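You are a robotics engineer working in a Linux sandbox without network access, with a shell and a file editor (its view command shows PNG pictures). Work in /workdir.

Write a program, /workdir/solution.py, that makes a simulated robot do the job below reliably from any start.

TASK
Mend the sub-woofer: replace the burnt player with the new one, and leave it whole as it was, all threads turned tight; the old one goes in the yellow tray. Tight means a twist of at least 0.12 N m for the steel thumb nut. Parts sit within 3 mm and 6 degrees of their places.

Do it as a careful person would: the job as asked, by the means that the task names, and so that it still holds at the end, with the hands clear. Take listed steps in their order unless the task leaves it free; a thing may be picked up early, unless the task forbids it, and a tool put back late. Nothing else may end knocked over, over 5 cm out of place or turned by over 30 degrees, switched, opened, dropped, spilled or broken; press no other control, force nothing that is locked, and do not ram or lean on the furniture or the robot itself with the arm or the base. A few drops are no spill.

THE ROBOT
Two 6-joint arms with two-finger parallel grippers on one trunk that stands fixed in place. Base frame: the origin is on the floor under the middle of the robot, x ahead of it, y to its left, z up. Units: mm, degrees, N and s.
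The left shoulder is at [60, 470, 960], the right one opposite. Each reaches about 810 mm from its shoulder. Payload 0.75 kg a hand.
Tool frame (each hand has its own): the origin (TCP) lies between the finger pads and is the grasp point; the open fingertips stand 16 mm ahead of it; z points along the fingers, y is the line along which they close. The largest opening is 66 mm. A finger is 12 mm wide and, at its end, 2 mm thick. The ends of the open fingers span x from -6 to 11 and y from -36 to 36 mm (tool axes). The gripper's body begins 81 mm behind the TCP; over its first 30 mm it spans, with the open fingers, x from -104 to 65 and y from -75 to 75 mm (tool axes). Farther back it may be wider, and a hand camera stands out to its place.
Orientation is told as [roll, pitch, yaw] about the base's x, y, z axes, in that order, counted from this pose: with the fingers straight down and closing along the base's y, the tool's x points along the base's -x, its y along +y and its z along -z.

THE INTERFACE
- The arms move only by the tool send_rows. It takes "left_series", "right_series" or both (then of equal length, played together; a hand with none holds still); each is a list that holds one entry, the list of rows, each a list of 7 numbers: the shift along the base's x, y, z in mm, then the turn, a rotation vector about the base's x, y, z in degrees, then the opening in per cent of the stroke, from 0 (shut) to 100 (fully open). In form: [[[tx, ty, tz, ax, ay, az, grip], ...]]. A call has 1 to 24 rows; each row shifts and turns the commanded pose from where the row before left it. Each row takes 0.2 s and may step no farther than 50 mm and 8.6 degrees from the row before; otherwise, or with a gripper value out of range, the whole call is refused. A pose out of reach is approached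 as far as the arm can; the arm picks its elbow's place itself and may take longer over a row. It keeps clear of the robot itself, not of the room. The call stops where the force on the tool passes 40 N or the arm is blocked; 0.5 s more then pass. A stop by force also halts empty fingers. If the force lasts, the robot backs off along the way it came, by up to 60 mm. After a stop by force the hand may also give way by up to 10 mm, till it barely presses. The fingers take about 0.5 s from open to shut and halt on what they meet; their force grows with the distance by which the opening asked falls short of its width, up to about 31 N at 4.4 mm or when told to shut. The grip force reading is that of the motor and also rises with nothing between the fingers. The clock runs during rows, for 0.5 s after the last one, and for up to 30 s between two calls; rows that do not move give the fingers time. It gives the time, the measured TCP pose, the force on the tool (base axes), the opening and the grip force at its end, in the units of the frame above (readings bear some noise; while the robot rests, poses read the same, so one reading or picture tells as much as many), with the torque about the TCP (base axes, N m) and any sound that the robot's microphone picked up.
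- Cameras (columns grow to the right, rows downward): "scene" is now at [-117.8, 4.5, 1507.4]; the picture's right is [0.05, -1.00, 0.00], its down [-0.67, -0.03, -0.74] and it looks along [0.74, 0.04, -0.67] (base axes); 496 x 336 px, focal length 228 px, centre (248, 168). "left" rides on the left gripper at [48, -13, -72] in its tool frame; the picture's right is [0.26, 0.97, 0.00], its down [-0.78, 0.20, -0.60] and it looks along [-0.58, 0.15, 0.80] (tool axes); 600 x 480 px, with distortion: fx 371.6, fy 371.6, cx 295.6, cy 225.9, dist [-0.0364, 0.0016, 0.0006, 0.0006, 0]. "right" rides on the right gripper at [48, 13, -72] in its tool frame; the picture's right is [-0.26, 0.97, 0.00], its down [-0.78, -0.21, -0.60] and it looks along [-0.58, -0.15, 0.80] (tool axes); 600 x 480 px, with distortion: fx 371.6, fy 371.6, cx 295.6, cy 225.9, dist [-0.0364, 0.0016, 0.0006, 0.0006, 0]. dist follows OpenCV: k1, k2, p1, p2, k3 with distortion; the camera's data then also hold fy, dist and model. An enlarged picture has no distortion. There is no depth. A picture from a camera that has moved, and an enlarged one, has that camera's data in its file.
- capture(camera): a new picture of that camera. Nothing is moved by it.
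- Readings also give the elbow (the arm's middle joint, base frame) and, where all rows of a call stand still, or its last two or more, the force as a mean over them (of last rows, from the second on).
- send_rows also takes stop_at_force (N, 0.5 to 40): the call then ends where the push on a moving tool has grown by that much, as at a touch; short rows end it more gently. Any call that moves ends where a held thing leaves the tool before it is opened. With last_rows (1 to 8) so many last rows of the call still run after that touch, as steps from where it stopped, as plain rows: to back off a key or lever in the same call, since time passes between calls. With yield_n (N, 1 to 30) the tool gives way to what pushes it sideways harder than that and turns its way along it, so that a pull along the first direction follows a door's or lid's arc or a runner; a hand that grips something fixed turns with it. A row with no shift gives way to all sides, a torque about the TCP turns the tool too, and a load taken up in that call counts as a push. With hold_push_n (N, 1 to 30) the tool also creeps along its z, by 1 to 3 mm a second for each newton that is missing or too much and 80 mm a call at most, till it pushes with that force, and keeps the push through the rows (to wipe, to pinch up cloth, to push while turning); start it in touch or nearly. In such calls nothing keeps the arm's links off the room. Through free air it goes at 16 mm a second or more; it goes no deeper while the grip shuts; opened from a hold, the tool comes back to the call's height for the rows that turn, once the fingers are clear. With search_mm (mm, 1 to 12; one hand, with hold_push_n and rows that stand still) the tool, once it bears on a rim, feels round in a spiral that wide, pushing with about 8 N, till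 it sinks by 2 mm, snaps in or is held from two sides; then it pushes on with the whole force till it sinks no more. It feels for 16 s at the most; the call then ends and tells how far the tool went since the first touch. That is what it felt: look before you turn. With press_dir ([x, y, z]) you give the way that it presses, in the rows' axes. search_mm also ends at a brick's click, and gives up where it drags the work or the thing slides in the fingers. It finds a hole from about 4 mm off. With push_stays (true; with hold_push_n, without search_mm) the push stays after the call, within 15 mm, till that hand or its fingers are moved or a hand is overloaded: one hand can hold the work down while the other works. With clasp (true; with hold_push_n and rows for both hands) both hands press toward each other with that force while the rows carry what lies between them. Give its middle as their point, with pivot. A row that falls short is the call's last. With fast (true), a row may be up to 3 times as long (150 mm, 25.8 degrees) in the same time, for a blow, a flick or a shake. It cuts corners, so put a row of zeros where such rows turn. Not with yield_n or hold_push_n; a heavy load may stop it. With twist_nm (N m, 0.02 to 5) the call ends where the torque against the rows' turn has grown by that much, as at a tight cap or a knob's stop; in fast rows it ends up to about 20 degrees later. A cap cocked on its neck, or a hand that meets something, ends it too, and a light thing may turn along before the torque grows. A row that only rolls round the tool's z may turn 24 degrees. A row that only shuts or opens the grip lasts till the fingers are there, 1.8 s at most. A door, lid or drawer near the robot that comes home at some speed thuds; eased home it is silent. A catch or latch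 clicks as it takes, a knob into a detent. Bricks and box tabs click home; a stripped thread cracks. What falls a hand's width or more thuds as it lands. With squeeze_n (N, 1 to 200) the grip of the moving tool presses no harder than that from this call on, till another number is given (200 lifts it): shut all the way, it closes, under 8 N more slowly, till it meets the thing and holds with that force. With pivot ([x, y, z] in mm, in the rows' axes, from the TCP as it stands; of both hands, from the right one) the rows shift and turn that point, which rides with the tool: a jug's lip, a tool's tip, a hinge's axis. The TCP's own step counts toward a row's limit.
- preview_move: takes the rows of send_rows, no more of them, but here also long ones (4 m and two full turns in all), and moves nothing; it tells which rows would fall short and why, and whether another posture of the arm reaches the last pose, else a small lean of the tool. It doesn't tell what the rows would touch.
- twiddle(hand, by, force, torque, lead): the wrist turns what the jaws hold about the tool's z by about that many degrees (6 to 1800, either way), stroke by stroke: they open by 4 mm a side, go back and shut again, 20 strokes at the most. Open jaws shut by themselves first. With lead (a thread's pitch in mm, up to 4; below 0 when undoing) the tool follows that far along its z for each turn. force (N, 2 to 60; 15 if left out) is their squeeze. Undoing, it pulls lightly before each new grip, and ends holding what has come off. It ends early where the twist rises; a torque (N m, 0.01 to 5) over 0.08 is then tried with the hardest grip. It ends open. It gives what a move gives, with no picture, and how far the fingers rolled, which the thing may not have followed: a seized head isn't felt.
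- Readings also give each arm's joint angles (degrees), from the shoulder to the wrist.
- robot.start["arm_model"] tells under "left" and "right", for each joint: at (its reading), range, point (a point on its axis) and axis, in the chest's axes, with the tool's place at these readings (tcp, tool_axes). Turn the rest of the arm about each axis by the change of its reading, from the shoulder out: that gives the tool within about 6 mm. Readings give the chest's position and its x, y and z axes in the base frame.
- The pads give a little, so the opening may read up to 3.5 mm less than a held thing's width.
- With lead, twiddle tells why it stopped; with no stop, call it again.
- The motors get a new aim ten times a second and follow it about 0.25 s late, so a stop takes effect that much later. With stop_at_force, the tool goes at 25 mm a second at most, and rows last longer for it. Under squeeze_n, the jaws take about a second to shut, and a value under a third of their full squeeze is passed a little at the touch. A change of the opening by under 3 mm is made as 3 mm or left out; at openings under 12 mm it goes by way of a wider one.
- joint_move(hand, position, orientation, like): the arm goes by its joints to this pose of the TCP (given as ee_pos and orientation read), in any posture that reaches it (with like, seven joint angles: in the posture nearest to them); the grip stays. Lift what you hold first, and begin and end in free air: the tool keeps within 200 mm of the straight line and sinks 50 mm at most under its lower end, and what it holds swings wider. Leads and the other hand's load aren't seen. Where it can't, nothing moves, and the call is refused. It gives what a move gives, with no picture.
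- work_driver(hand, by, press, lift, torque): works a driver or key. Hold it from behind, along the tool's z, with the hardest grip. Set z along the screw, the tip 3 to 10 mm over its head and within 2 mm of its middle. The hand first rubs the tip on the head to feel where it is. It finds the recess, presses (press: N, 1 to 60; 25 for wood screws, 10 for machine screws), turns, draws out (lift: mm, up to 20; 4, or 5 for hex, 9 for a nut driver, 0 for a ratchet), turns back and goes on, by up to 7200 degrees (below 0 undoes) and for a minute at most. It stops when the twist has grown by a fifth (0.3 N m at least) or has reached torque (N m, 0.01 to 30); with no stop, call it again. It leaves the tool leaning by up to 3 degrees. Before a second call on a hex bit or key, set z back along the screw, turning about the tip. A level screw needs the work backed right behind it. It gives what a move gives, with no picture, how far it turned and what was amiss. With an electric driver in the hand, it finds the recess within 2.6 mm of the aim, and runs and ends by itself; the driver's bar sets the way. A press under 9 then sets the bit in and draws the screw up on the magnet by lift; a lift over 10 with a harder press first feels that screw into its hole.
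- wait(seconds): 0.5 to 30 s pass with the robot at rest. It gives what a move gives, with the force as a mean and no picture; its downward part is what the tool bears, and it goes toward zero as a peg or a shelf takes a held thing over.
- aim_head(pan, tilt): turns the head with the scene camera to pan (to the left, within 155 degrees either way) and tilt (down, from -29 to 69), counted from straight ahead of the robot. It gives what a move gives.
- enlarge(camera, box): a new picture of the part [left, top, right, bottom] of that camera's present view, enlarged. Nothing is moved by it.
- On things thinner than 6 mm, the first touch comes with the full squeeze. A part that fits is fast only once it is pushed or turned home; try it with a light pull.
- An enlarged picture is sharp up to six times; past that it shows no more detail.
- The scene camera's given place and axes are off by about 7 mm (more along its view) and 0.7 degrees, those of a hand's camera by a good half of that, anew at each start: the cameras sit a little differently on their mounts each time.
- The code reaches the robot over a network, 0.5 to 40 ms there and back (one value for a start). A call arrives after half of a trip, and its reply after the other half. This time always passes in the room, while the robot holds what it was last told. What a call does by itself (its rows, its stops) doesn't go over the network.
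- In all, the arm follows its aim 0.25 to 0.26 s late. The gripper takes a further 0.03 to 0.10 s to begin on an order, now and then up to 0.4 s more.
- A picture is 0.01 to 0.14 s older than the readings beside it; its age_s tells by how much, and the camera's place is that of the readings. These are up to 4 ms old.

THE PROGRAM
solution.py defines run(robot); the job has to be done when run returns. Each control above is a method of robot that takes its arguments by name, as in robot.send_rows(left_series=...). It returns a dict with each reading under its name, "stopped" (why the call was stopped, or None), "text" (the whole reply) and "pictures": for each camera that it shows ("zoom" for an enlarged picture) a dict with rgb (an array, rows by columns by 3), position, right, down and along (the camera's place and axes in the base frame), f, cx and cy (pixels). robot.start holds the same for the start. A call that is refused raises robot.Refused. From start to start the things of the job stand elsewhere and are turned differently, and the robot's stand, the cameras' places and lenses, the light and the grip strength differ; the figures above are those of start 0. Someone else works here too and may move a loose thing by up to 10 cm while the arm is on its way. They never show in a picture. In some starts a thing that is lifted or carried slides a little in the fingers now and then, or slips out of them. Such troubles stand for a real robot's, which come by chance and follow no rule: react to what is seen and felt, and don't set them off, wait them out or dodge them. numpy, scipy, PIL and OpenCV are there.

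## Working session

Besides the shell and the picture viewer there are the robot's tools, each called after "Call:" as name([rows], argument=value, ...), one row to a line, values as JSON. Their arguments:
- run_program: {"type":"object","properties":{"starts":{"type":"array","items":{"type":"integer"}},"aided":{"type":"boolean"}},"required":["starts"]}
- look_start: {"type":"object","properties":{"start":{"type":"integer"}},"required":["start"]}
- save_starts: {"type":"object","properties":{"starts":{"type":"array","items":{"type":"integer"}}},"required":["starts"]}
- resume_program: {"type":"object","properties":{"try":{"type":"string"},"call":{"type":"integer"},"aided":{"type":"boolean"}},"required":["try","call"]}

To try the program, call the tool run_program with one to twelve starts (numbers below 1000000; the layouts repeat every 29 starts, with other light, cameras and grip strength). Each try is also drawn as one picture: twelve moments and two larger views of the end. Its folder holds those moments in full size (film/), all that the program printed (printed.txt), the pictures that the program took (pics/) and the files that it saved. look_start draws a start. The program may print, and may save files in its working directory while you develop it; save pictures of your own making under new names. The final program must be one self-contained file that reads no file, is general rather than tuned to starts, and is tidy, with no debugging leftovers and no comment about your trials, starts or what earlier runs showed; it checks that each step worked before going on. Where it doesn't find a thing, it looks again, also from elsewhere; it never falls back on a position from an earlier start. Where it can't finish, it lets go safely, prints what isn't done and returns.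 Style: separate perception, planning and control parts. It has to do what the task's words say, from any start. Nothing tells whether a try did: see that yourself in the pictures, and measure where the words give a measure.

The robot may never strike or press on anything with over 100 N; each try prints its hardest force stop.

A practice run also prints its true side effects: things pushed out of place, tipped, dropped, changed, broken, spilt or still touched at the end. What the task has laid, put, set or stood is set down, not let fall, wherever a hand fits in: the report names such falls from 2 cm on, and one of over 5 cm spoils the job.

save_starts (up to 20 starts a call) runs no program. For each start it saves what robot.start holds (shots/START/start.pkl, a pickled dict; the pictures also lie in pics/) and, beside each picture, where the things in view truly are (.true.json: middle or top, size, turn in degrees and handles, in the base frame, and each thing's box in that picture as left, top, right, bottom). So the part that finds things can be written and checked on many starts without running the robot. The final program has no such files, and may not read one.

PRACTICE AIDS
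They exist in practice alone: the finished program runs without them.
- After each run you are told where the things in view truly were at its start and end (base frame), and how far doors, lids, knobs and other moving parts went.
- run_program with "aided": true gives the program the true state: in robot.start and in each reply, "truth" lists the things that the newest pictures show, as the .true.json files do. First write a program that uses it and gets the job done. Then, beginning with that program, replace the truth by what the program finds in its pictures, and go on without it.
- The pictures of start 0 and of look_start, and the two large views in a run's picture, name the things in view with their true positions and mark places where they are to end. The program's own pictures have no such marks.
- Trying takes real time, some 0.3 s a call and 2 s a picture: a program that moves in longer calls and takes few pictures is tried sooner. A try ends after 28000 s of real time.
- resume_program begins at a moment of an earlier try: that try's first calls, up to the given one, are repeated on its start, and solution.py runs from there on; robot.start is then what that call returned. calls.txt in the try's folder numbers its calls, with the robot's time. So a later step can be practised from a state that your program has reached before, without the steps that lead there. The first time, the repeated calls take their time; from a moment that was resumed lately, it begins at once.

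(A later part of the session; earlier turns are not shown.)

```bash
cd /workdir && ls && wc -l src/* && cat mk.sh && cat exp/common.py && cat exp/s.py
```

```text
__pycache__
dev.py
exp
mk.sh
old
pics
runs
shots
solution.py
src
start0
tools
view
vis0.py
   92 src/a_geometry.py
  346 src/b_vision.py
  127 src/c_shapes.py
   98 src/d_world.py
  133 src/e_model.py
   50 src/f_ground.py
  239 src/g_plan.py
  173 src/h_hand.py
  208 src/i_eyes.py
  155 src/j_skills.py
   74 src/k_job.py
 1695 total
#!/bin/bash
# mk.sh exp_file|- [run step]: dev build, resuming before that step.  mk.sh final: plain build
cd /workdir
if [ "$1" = final ]; then cat src/*.py | sed -e :a -e '/^\n*$/{$d;N;ba' -e '}' > solution.py; else
cat src/*.py exp/common.py > solution.py; [ "$1" != - ] && cat $1 >> solution.py
if [ -n "$2" ]; then python3 -c "import zlib;print('STATE=',zlib.compress(open('runs/$2/state$3.pkl','rb').read()))" >> solution.py; grep -E "STEP $3 |END" runs/$2/printed.txt | head -1; fi; fi
python3 -m py_compile solution.py
# ---------------------------------------------------------------- development harness
import pickle, functools, traceback
np.set_printoptions(precision=1, suppress=True, linewidth=200)
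LOG=[]; CTX=[]; STATE=None; STOP=99; CALLS0=0
def extra(r): return [l for l in r['text'].split('\n') if not l.startswith(('left_','right_','time','chest','head'))]
class Proxy:
    def __init__(s,r,n=0): s.r=r; s.n=n; s.t=0; s.start=r.start; s.Refused=r.Refused; s.truth=None; s.rows=open('rows.txt','w')
    def __getattr__(s,k):
        def f(**a):
            r=getattr(s.r,k)(**a); s.n+=1; s.t=r.get('time',s.t)
            if r.get('pictures'): s.pic=list(r['pictures'].values())[0]; s.truth=r.get('truth')
            s.last=r
            if k=='send_rows' and (extra(r) or r['stopped']): say('  !',r['stopped'],*extra(r))
            return r
        return f
    def __reduce__(s): return (get_proxy,())
def get_proxy(): return PX
def say(*a): print('%4d %4.0f'%(PX.n,PX.t),*a)
def tru(*names):
    for t in PX.truth or []:
        if 'centre' in t and any(n in t['name'] for n in names): say('    true',t['name'],t['centre'],t.get('yaw'),t.get('tilt'),t.get('foot_top_z'))
def hook(cls,name):
    def deco(g):
        f=getattr(cls,name); setattr(cls,name,functools.wraps(f)(lambda *a,**k:g(f,*a,**k)))
    return deco
def tipbox(h): return apply(inv(h.calibration.box())@h.pose,(0,0,16))
def keep(view,tag):
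    p=dict(PX.pic); p['rgb']=cv2.imencode('.png',view.rgb)[1]
    view.log=dict(tag=CTX[-1]+':'+tag,n=PX.n,pic=p,pose=view.pose,screens=list(view.screens),truth=PX.truth,fits=[]); LOG.append(view.log); return view
@hook(Eyes,'through')
def _(f,s,h,of_load=False):
    v=keep(f(s,h,of_load),'load' if of_load else h.side); v.log.update(tool=h.pose,mount=s.calibration.mount(h.side),box=s.calibration.box(),opening=h.opening); return v
@hook(Eyes,'scene')
def _(f,s,*a): return keep(f(s,*a),'scene')
_refine=refine; BEST=[]
def refine(view,shape,*a,**k):
    f=_refine(view,shape,*a,**k); BEST.append((f.merit,f,view,shape)); return f
def best():
    m,f,v,sh=max(BEST,key=lambda b:b[0]); v.log['fits'].append((sh,f.T)); return 'm%.2f n%d'%(m,f.count)
@hook(Eyes,'sight')
def _(f,s,h,*a):
    BEST.clear(); b=s.calibration.box()
    try: return f(s,h,*a)
    finally: say('  sight',best(),gap(s.calibration.box(),b)[[0,1,2,5]])
_bs=best_standing; SC=[0]
def best_standing(view,shape,*a,**k):
    r=_bs(view,shape,*a,**k); SC[0]=r[0]
    if r[1] is not None: view.log['fits'].append((shape,inv(view.pose)@r[1]))
    return r
@hook(Eyes,'accept')
def _(f,s,v,p,*a,**k):
    b=p.pose; r=f(s,v,p,*a,**k); say('  see',p.name,'%.2f'%SC[0],r and (p.pose[:3,3] if b is None else gap(p.pose,b)[[0,1,2,5]])); return r
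@hook(Eyes,'check_load')
def _(f,s,h):
    BEST.clear(); p=h.load; b=p.local@shift(*p.hold); r=f(s,h); say('  load',best(),gap(p.local@shift(*p.hold),b),'w',h.opening); return r
@hook(Hand,'send')
def _(f,h,steps,*a,**k):
    try: return f(h,steps,*a,**k)
    finally: print(PX.n,PX.t,h.side[0],len(steps),np.sum(steps,0),'tip',tipbox(h),'F',h.force,'Tz %.2f'%h.torque[2],'w',h.opening,'lag',gap(h.aim,h.read)-h.free_lag,*extra(PX.last),file=PX.rows,flush=True); h.fmin=min(getattr(h,'fmin',0),h.force[2])
@hook(Hand,'sink')
def _(f,h,g,*a,**k): r=f(h,g,*a,**k); say('  sink left %.1f'%r,'xy',gap(g,h.pose)[:2],'F',h.force); return r
@hook(Hand,'pull')
def _(f,h,*a): h.fmin=0; r=f(h,*a); say('  pull',a,r,'Fmin',h.fmin,'w',h.opening) if h.grip==0 or h.fmin<-7 else None; return r
@hook(Hand,'settle')
def _(f,h,g,*a):
    n=PX.n; f(h,g,*a)
    if PX.n-n>5: say('  settle',PX.n-n,gap(g,h.pose),'slack %.0f'%h.arm.slack(h.read))
@hook(Planner,'leg')
def _(f,s,p,*a):
    g=f(s,p,*a)
    if len(p.leans)>1: say('  leg',g.side,'stance',rotvec(g.stance),'lean',round(180-tilt(g.grasp)),g.target[:2,3],round(heading(g.target)),g.last)
    return g
class Pk(pickle.Pickler):
    def persistent_id(s,o):
        if isinstance(o,Proxy): return 'PX'
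        if isinstance(o,type) and globals().get(o.__name__) is o and o.__module__==Proxy.__module__: return o.__name__
class Un(pickle.Unpickler):
    def persistent_load(s,i): return globals()[i]
def save(o,name):
    with open(name,'wb') as f: Pk(f).dump(o)
def after(job): pass
def run(robot):
    global PX
    import io, zlib
    PX=Proxy(robot); first=0
    if STATE:
        job,first,PX.n=Un(io.BytesIO(zlib.decompress(STATE))).load()
        for h in job.hands.values():
            if h.side+'_ee_pos' in robot.start: h.note(robot.start)
        fresh=Bench(job.eyes.calibration)
        for a,b in zip([job.bench.woofer]+job.bench.parts,[fresh.woofer]+fresh.parts):
            a.__dict__={**b.__dict__,**{k:v for k,v in a.__dict__.items() if k in('carrier','local','seated')}}
    else: job=Job(PX)
    try:
        for k,(name,f,a) in enumerate(job.steps()):
            if k<first: continue
            if k>=STOP: break
            CTX.append(str(k)); say('STEP',k,name)
            job.attempt(f,*a) if hasattr(job,'attempt') else f(*a)
            save((job,k+1,PX.n),'state%d.pkl'%(k+1))
        CTX.append('x'); say('END'); after(job)
    except Exception: print(''.join(traceback.format_exc().splitlines(True)[-7:]))
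    finally: save(LOG,'log.pkl')
STOP=6
```

```bash
cd /workdir && cat src/a_geometry.py src/b_vision.py
```

```text
import cv2
import numpy as np
from scipy.spatial.transform import Rotation

# ======================================================================================
# Geometry: poses are 4 x 4 matrices, lengths are in mm and angles in degrees
# ======================================================================================

UP = np.array([0., 0., 1.])
FINGERS_DOWN = np.diag([-1., 1., -1.])


def pose(rotation=None, place=(0, 0, 0)):
    T = np.eye(4)
    T[:3, 3] = place
    if rotation is not None:
        T[:3, :3] = rotation
    return T


def shift(x=0., y=0., z=0.):
    return pose(None, (x, y, z))


def turn(vector):
    return cv2.Rodrigues(np.radians(np.asarray(vector, float)))[0]


def spin(angle):
    return pose(turn(angle * UP))


def motion(six):
    return pose(turn(six[3:6]), six[:3])


def inv(T):
    return pose(T[:3, :3].T, -T[:3, :3].T @ T[:3, 3])


def apply(T, points):
    return np.asarray(points, float) @ T[:3, :3].T + T[:3, 3]


def rotvec(T):
    return Rotation.from_matrix(T[:3, :3]).as_rotvec(degrees=True)


def gap(goal, now):
    """The shift and the turn, in world axes, that take one pose to the other."""
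    return np.r_[goal[:3, 3] - now[:3, 3], rotvec(goal[:3, :3] @ now[:3, :3].T)]


def moved(T, six):
    """The pose shifted, and turned about its own origin, in world axes."""
    return pose(turn(six[3:]) @ T[:3, :3], T[:3, 3] + six[:3])


def norm(vector):
    return float(np.linalg.norm(vector))


def unit(vectors):
    vectors = np.asarray(vectors, float)
    return vectors / np.maximum(np.linalg.norm(vectors, axis=-1, keepdims=True), 1e-9)


def wrap(angle, period=360.):
    return (angle + period / 2) % period - period / 2


def heading(T):
    return float(np.degrees(np.arctan2(T[1, 0], T[0, 0])))


def tilt(T):
    return float(np.degrees(np.arccos(np.clip(T[2, 2], -1, 1))))


def level(T):
    return shift(*T[:3, 3]) @ spin(heading(T))


def grid(*axes):
    return np.stack(np.meshgrid(*axes, indexing="ij"), -1).reshape(-1, len(axes)).astype(float)


def ring(radius, count):
    angles = np.linspace(0, 2 * np.pi, count, endpoint=False)
    return radius * np.c_[np.cos(angles), np.sin(angles)]


# ======================================================================================
# Perception: fitting edge models to pictures
# ======================================================================================

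class View:
    """A picture with its camera. `read` is the camera's pose as told, `pose` as believed."""

    def __init__(self, picture):
        self.rgb = np.ascontiguousarray(picture["rgb"], np.uint8)
        self.height, self.width = self.rgb.shape[:2]
        self.focal = np.array([picture["f"], picture.get("fy", picture["f"])], float)
        self.centre = np.array([picture["cx"], picture["cy"]], float) - .5
        self.dist = np.array(picture.get("dist", np.zeros(5)), float)
        axes = np.column_stack([picture["right"], picture["down"], picture["along"]])
        self.read = pose(Rotation.from_matrix(axes).as_matrix(), picture["position"])
        self.pose = self.read
        self.screens = []  # (shape, pose in the camera) of things that hide others
        self.gradients = gradients(self.rgb, .8)
        self.white = float(np.percentile(self.rgb[::4, ::4].max(-1), 85))

    def project(self, points):
        """Pixels of points that are given in the camera's frame."""
        flat = points[..., :2] / np.maximum(points[..., 2:], 1.)
        x, y = flat[..., 0], flat[..., 1]
        r2 = np.minimum(x * x + y * y, 3.)
        k1, k2, p1, p2, k3 = self.dist
        k = 1 + r2 * (k1 + r2 * (k2 + r2 * k3))
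        return np.stack([x * k + 2 * p1 * x * y + p2 * (r2 + 2 * x * x),
                         y * k + p1 * (r2 + 2 * y * y) + 2 * p2 * x * y], -1) * self.focal + self.centre

    def pixels(self, points):
        """Pixels of points that are given in the world."""
        return self.project(apply(inv(self.pose), points))

    def rays(self, pixels):
        matrix = np.array([[self.focal[0], 0, self.centre[0]], [0, self.focal[1], self.centre[1]], [0, 0, 1]])
        flat = cv2.undistortPoints(np.asarray(pixels, float).reshape(-1, 1, 2), matrix, self.dist)
        return unit(np.c_[flat.reshape(-1, 2), np.ones(len(flat))])

    def inside(self, pixels, border=3):
        return (pixels > border).all(-1) & (pixels < np.array([self.width, self.height]) - 1 - border).all(-1)

    def screened(self, points):
        """Which points (camera frame) lie behind a known thing."""
        hidden = np.zeros(len(points), bool)
        for shape, T in self.screens:
            back = inv(T)
            hidden |= shape.hides(apply(back, points), back[:3, 3])
        return hidden

    def overhead(self, xs, ys, level):
        """A level plane as seen from above (rows by ys, columns by xs), and where it is in sight."""
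        x, y = np.meshgrid(xs, ys)
        points = apply(inv(self.pose), np.dstack([x, y, np.full(x.shape, level)]))
        pixels = self.project(points).astype(np.float32)
        crowding = (xs[1] - xs[0]) * self.focal[0] / max(np.median(points[..., 2]), 50)
        source = cv2.GaussianBlur(self.rgb, (0, 0), max(.4 * crowding, .3))
        sparse = points[::3, ::3]
        screened = self.screened(sparse.reshape(-1, 3)).reshape(sparse.shape[:2]).astype(np.uint8)
        screened = cv2.resize(cv2.dilate(screened, np.ones((3, 3))), x.shape[::-1]) > 0
        return (cv2.remap(source, pixels, None, cv2.INTER_LINEAR, borderMode=cv2.BORDER_REPLICATE),
                self.inside(pixels) & (points[..., 2] > 15) & ~screened)


DARK, GREY, YELLOW, GREEN = range(4)


def colours(rgb, white):
    """How much, from 0 to 1, pixels are of each of the colours above."""
    red, green, blue = np.moveaxis(np.asarray(rgb, np.float32) + 1, -1, 0)
    most, least = np.maximum(np.maximum(red, green), blue), np.minimum(np.minimum(red, green), blue)
    light = (most / white - .5) / .25
    return np.clip([1 - light, np.minimum(light + .7, (least / most - .74) / .08),
                    ((np.minimum(red, green) - blue) / most - .3) / .12,
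                    (1 - np.maximum(red, blue) / green - .05) / .1], 0, 1)


def gradients(rgb, blur):
    smooth = cv2.GaussianBlur(rgb.astype(np.float32), (0, 0), blur)
    return cv2.Sobel(smooth, -1, 1, 0, scale=1 / 8), cv2.Sobel(smooth, -1, 0, 1, scale=1 / 8)


def edge_maps(rgb, cell):
    """Coarse maps of edge strength: 16 by the way to the bright side, then 8 for either side."""
    gx, gy = gradients(rgb, 1.1)
    channel = (gx * gx + gy * gy).argmax(-1)[..., None]
    gx, gy = (np.take_along_axis(g, channel, -1)[..., 0] for g in (gx, gy))
    power, angle = gx * gx + gy * gy, np.arctan2(gy, gx)
    maps = []
    for sector in range(16):
        along = np.maximum(np.cos(angle - np.float32(sector * np.pi / 8)), 0)
        strength = cv2.dilate(power / (power + 16) * along ** 8, np.ones((cell | 1, cell | 1)))
        maps.append(cv2.GaussianBlur(strength, (0, 0), .6 * cell)[::cell, ::cell])
    return np.array(maps + [np.maximum(maps[k], maps[k + 8]) for k in range(8)])


class Shape:
    """A rigid thing: sampled edges, spots of known colour, and the solids that can hide them.

    An edge's sign is +1 where the inside of an outline is the brighter side, -1 where it is
    the darker one, and 0 where that depends on the light or the background."""

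    def __init__(self, step):
        self.step = step
        self.points, self.tangents, self.signs = np.zeros((0, 3)), np.zeros((0, 3)), np.zeros(0)
        self.spots, self.tints = np.zeros((0, 3)), np.zeros(0, int)
        self.hulls, self.posts, self.flanks, self.corners = [], [], [], []

    def _add(self, points, tangents, sign):
        self.points = np.r_[self.points, points]
        self.tangents = np.r_[self.tangents, tangents]
        self.signs = np.r_[self.signs, np.broadcast_to(sign, len(points))]

    def line(self, start, end, sign=0):
        start, end = np.array(start, float), np.array(end, float)
        count = max(1, int(norm(end - start) / self.step))
        self._add(start + np.outer((np.arange(count) + .5) / count, end - start),
                  np.tile(unit(end - start), (count, 1)), sign)

    def rect(self, x0, x1, y0, y1, z, sign=0):
        corners = [(x0, y0, z), (x1, y0, z), (x1, y1, z), (x0, y1, z)]
        for k in range(4):
            self.line(corners[k - 1], corners[k], sign)

    def circle(self, x, y, z, radius, sign=0):
        cos, sin = ring(1, max(12, int(2 * np.pi * radius / self.step))).T
        self._add(np.c_[x + radius * cos, y + radius * sin, z + 0 * cos], np.c_[-sin, cos, 0 * cos], sign)

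    def paint(self, tint, places, z):
        self.spots = np.r_[self.spots, np.c_[places, np.full(len(places), z)]]
        self.tints = np.r_[self.tints, [tint] * len(places)]

    def hull(self, normals, offsets):
        """A convex solid: all points p with normals @ p <= offsets."""
        self.hulls.append((np.array(normals, float), np.array(offsets, float) - .15))

    def block(self, x0, x1, y0, y1, z0, z1):
        self.hull(np.r_[np.eye(3), -np.eye(3)], [x1, y1, z1, -x0, -y0, -z0])
        self.corners.append(grid((x0, x1), (y0, y1), (z0, z1)))

    def post(self, x, y, z0, z1, radius, sign=None):
        """An upright cylinder; given a sign, its two flanks count as edges."""
        self.posts.append((x, y, z0 + .15, z1 - .15, radius - .15))
        self.corners.append(np.array([(x + dx, y + dy, z) for dx, dy in ring(radius, 12) for z in (z0, z1)]))
        if sign is not None:
            self.flanks.append((x, y, z0, z1, radius, sign))

    def join(self, other, place):
        x, y, z = place
        self._add(other.points + place, other.tangents, other.signs)
        self.corners += [corners + place for corners in other.corners]
        self.hulls += [(normals, offsets + normals @ place) for normals, offsets in other.hulls]
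        self.posts += [tuple(np.add(post, (x, y, z, z, 0))) for post in other.posts]
        self.flanks += [tuple(np.add(flank, (x, y, z, z, 0, 0))) for flank in other.flanks]
        return self

    def hides(self, points, eye):
        way = eye - points + 1e-7
        hidden = np.zeros(len(points), bool)
        for normals, offsets in self.hulls:
            speed = way @ normals.T
            when = (offsets - points @ normals.T) / speed
            hidden |= np.where(speed < 0, when, 0).max(1, initial=0) < np.where(speed > 0, when, 1).min(1, initial=1)
        for x, y, z0, z1, radius in self.posts:
            off = points[:, :2] - (x, y)
            a, b = (way[:, :2] ** 2).sum(1), (off * way[:, :2]).sum(1)
            root = np.sqrt(np.maximum(b * b - a * ((off * off).sum(1) - radius ** 2), 0))
            low, high = (z0 - points[:, 2]) / way[:, 2], (z1 - points[:, 2]) / way[:, 2]
            enter = np.maximum(np.maximum((-b - root) / a, np.minimum(low, high)), 0)
            hidden |= enter < np.minimum(np.minimum((-b + root) / a, np.maximum(low, high)), 1)
        return hidden

    def edges(self, eye):
        """Points, tangents and signs of the edges that can be seen from the eye."""
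        points, tangents, signs = [self.points], [self.tangents], [self.signs]
        for x, y, z0, z1, radius, sign in self.flanks:
            away = eye[:2] - (x, y)
            if norm(away) < 1.3 * radius:
                continue
            count = max(2, int(1.5 * (z1 - z0) / self.step))
            heights = z0 + (z1 - z0) * (np.arange(count) + .5) / count
            for side in (-1, 1):
                angle = np.arctan2(away[1], away[0]) + side * np.arccos(radius / norm(away))
                points.append(np.outer(heights, UP) + (x + radius * np.cos(angle), y + radius * np.sin(angle), 0))
                tangents.append(np.tile(side * UP, (count, 1)))
                signs.append(np.full(count, sign))
        points, tangents, signs = map(np.concatenate, (points, tangents, signs))
        free = ~self.hides(points, eye)
        return points[free], tangents[free], signs[free]


class Fit:
    """A shape's pose in a camera, with how much of its outline the picture bears out."""

    def __init__(self, T, weights, covariance):
        self.T, self.covariance = T, covariance
        self.support, self.count = float(np.sum(weights)), len(weights)
        self.merit = self.support / (self.count + 10)


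def outline(view, shape, T):
    """The visible edge points of a shape at T: places in the camera, pixels, normals, signs."""
    points, tangents, signs = shape.edges(inv(T)[:3, 3])
    points, tangents = apply(T, points), tangents @ T[:3, :3].T
    pixels = view.project(points)
    along = unit(view.project(points + .1 * tangents) - pixels)
    keep = (points[:, 2] > 15) & view.inside(pixels) & ~view.screened(points)
    return points[keep], pixels[keep], np.c_[along[:, 1], -along[:, 0]][keep], signs[keep]


def nearest_edges(view, pixels, normals, signs, width):
    """For each edge point: how far along its normal the picture's edge lies, and a weight."""
    span, step = np.ceil(2.5 * width) + 1, .5 if width < 3 else 1.
    offsets = np.arange(-span, span + .1, step)
    at = (pixels[:, None] + offsets[None, :, None] * normals[:, None]).astype(np.float32)
    gx, gy = (cv2.remap(g, at[..., 0], at[..., 1], cv2.INTER_CUBIC) for g in view.gradients)
    nx, ny = normals[:, 0, None, None], normals[:, 1, None, None]
    across = gx * nx + gy * ny
    size = np.sqrt((across ** 2).mean(-1))
    parallel = np.sqrt(((gy * nx - gx * ny) ** 2).mean(-1)) < .5 * size + .5
    valid = (parallel & (across.sum(-1) * signs[:, None] >= 0))[:, 1:-1]
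    before, here, after = size[:, :-2], size[:, 1:-1], size[:, 2:]
    peak = valid & (here > before) & (here >= after) & (here > 1.5)
    distance = offsets[1:-1] + step * np.clip(
        .5 * (before - after) / np.minimum(before - 2 * here + after, -1e-6), -.5, .5)
    weight = peak * here ** 2 / (here ** 2 + 12.) * np.exp(-.5 * (distance / width) ** 2)
    best = np.arange(len(pixels)), (weight * np.sqrt(here)).argmax(1)
    return distance[best], weight[best]


def refine(view, shape, prior, frame, spread, start=None, widths=(6, 4, 3, 2, 1.5, 1, 1, 1)):
    """Fits a shape's pose in the camera. `spread` is the doubt about the prior pose: three
    shifts and three turns along the axes of `frame`, which is given in the camera too."""
    T = prior if start is None else start
    stiffness, back = np.asarray(spread, float) ** -2, inv(frame)
    for width in widths:
        points, pixels, normals, signs = outline(view, shape, T)
        if len(points) < 8:
            return Fit(T, [], np.diag(1 / stiffness))
        distance, weight = nearest_edges(view, pixels, normals, signs, width)
        change = back @ T @ inv(prior) @ frame
        state = gap(change, np.eye(4))
        slope = np.stack([((view.project(points + .05 * frame[:3, k]) - pixels) * normals).sum(1) / .05
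                          for k in range(3)], 1)
        jacobian = np.c_[slope, np.radians(np.cross(apply(back, points) - state[:3], slope))]
        trust = weight / (.35 * width ** 2 * max(1, weight.sum() / 60))
        information = jacobian.T @ (jacobian * trust[:, None]) + np.diag(stiffness)
        step = np.linalg.solve(information, jacobian.T @ (trust * distance) - stiffness * state)
        T = frame @ moved(change, step) @ back @ prior
    return Fit(T, weight, np.linalg.inv(information))


def sectors(normals, signs):
    """The index into View.edge_maps for each edge point."""
    normals = normals * np.where(signs < 0, -1, 1)[..., None]
    sector = np.round(np.arctan2(normals[..., 1], normals[..., 0]) * 8 / np.pi).astype(int) % 16
    return np.where(signs == 0, 16 + sector % 8, sector)


def thinned(count, most):
    return np.linspace(0, count - 1, min(count, most)).astype(int)


def swivel_guesses(view, shape, T, reach, rolls=(-5, 0, 5), keep=8, cell=3):
    """Poses of a shape that suit the picture if the camera looks up to `reach` pixels astray."""
    _, pixels, normals, signs = outline(view, shape, T)
    if len(pixels) < 8:
        return []
    some = thinned(len(pixels), 300)
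    pixels, normals, signs = pixels[some], normals[some], signs[some]
    cells, spare = int(reach / cell) + 1, 30
    maps = np.pad(edge_maps(view.rgb, cell), [(0, 0)] + [(cells + spare,) * 2] * 2, constant_values=.15)
    middle, peaks = pixels.mean(0), []
    for roll in rolls:
        R = turn(roll * UP)[:2, :2]
        corners = np.round(((pixels - middle) @ R.T + middle) / cell).astype(int) + spare
        score = sum(maps[k, y:y + 2 * cells + 1, x:x + 2 * cells + 1]
                    for k, (x, y) in zip(sectors(normals @ R.T, signs), corners))
        peaks += [(score[y, x], roll, (x - cells) * cell, (y - cells) * cell)
                  for y, x in np.argwhere(score >= cv2.dilate(score, np.ones((5, 5))))]
    guesses = []
    for _, roll, dx, dy in sorted(peaks, reverse=True)[:keep]:
        old, new = view.rays([middle, middle + (dx, dy)])
        guesses.append(pose(turn(np.degrees(np.cross(old, new))) @ turn(roll * old)) @ T)
    return guesses


def colour_match(view, shape, T):
    """How well the picture bears out the colours of a shape at T: the worst of them counts."""
    points = apply(T, shape.spots)
    pixels = view.project(points)
    seen = view.inside(pixels) & ~view.screened(points) & ~shape.hides(shape.spots, inv(T)[:3, 3])
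    if not seen.any():
        return 1.
    found = colours([cv2.getRectSubPix(view.rgb, (3, 3), tuple(map(float, pixel))).mean((0, 1))
                     for pixel in pixels[seen]], view.white)
    tints = shape.tints[seen]
    return min(1., min(float(found[tint, tints == tint].mean()) for tint in set(tints)) / .7)


def overhead_guesses(view, shape, rest, centre, radius, headings, keep=10, cell=3):
    """Likely poses of a shape that lies as in `rest` on a level surface near the centre."""
    points, spots = apply(rest, shape.points), apply(rest, shape.spots)
    face = max(points[:, 2], key=lambda z: np.sum(np.abs(points[:, 2] - z) < 1))
    some = np.flatnonzero(np.abs(points[:, 2] - face) < 5)
    some = some[thinned(len(some), 140)]
    normals = np.cross(shape.tangents[some] @ rest[:3, :3].T, -UP)
    painted = np.abs(spots[:, 2] - face) < 20
    marks = np.r_[points[some], spots[painted]]
    weights = np.r_[np.full(len(some), 1 / len(some)), np.full(painted.sum(), .6 / max(painted.sum(), 1))]

    extent = np.linalg.norm(marks[:, :2], axis=1).max()
    size = max(extent / 24, 1.2)  # of a cell, in mm
    cells, spare = int(radius / size) + 1, int(extent / size) + 2
    steps = np.arange(-(cells + spare) * cell, (cells + spare) * cell + 1) * size / cell
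    rgb, seen = view.overhead(centre[0] + steps, centre[1] + steps, centre[2] + face)
    maps = np.r_[edge_maps(rgb, cell), colours(cv2.blur(rgb, (cell, cell))[::cell, ::cell], view.white)]
    maps[:, ~seen[::cell, ::cell]] = .15

    best, turned = np.zeros((2, 2 * cells + 1, 2 * cells + 1), np.float32)
    for angle in headings:
        R = turn(angle * UP)
        corners = np.round(marks @ R[:2].T / size).astype(int) + spare
        layers = np.r_[sectors(normals @ R[:2].T, shape.signs[some]), 24 + shape.tints[painted]]
        score = np.zeros_like(best)
        for layer, (x, y), weight in zip(layers, corners, weights):
            score += np.float32(weight) * maps[layer, y:y + 2 * cells + 1, x:x + 2 * cells + 1]
        turned[score > best] = angle
        best = np.maximum(best, score)
    peaks = sorted(np.argwhere(best >= cv2.dilate(best, np.ones((7, 7)))), key=lambda at: -best[tuple(at)])
    return [shift(*centre) @ shift((x - cells) * size, (y - cells) * size) @ spin(turned[y, x]) @ rest
            for y, x in peaks[:keep]]


def best_standing(view, shape, guesses, rise=2., lean=.7):
    """Refines guesses of where a shape stands; gives the best one's score, from 0 to 1, and pose."""
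    best, back = (0., None), inv(view.pose)
    for guess in guesses:
        fit = refine(view, shape, back @ guess, back @ shift(*guess[:3, 3]), (10, 10, rise, lean, lean, 10),
                     widths=(4, 3, 2, 1.5, 1, 1))
        score = fit.support / (fit.count + .1 * len(shape.points)) * colour_match(view, shape, fit.T)
        if score > best[0]:
            best = score, view.pose @ fit.T
    return best
```

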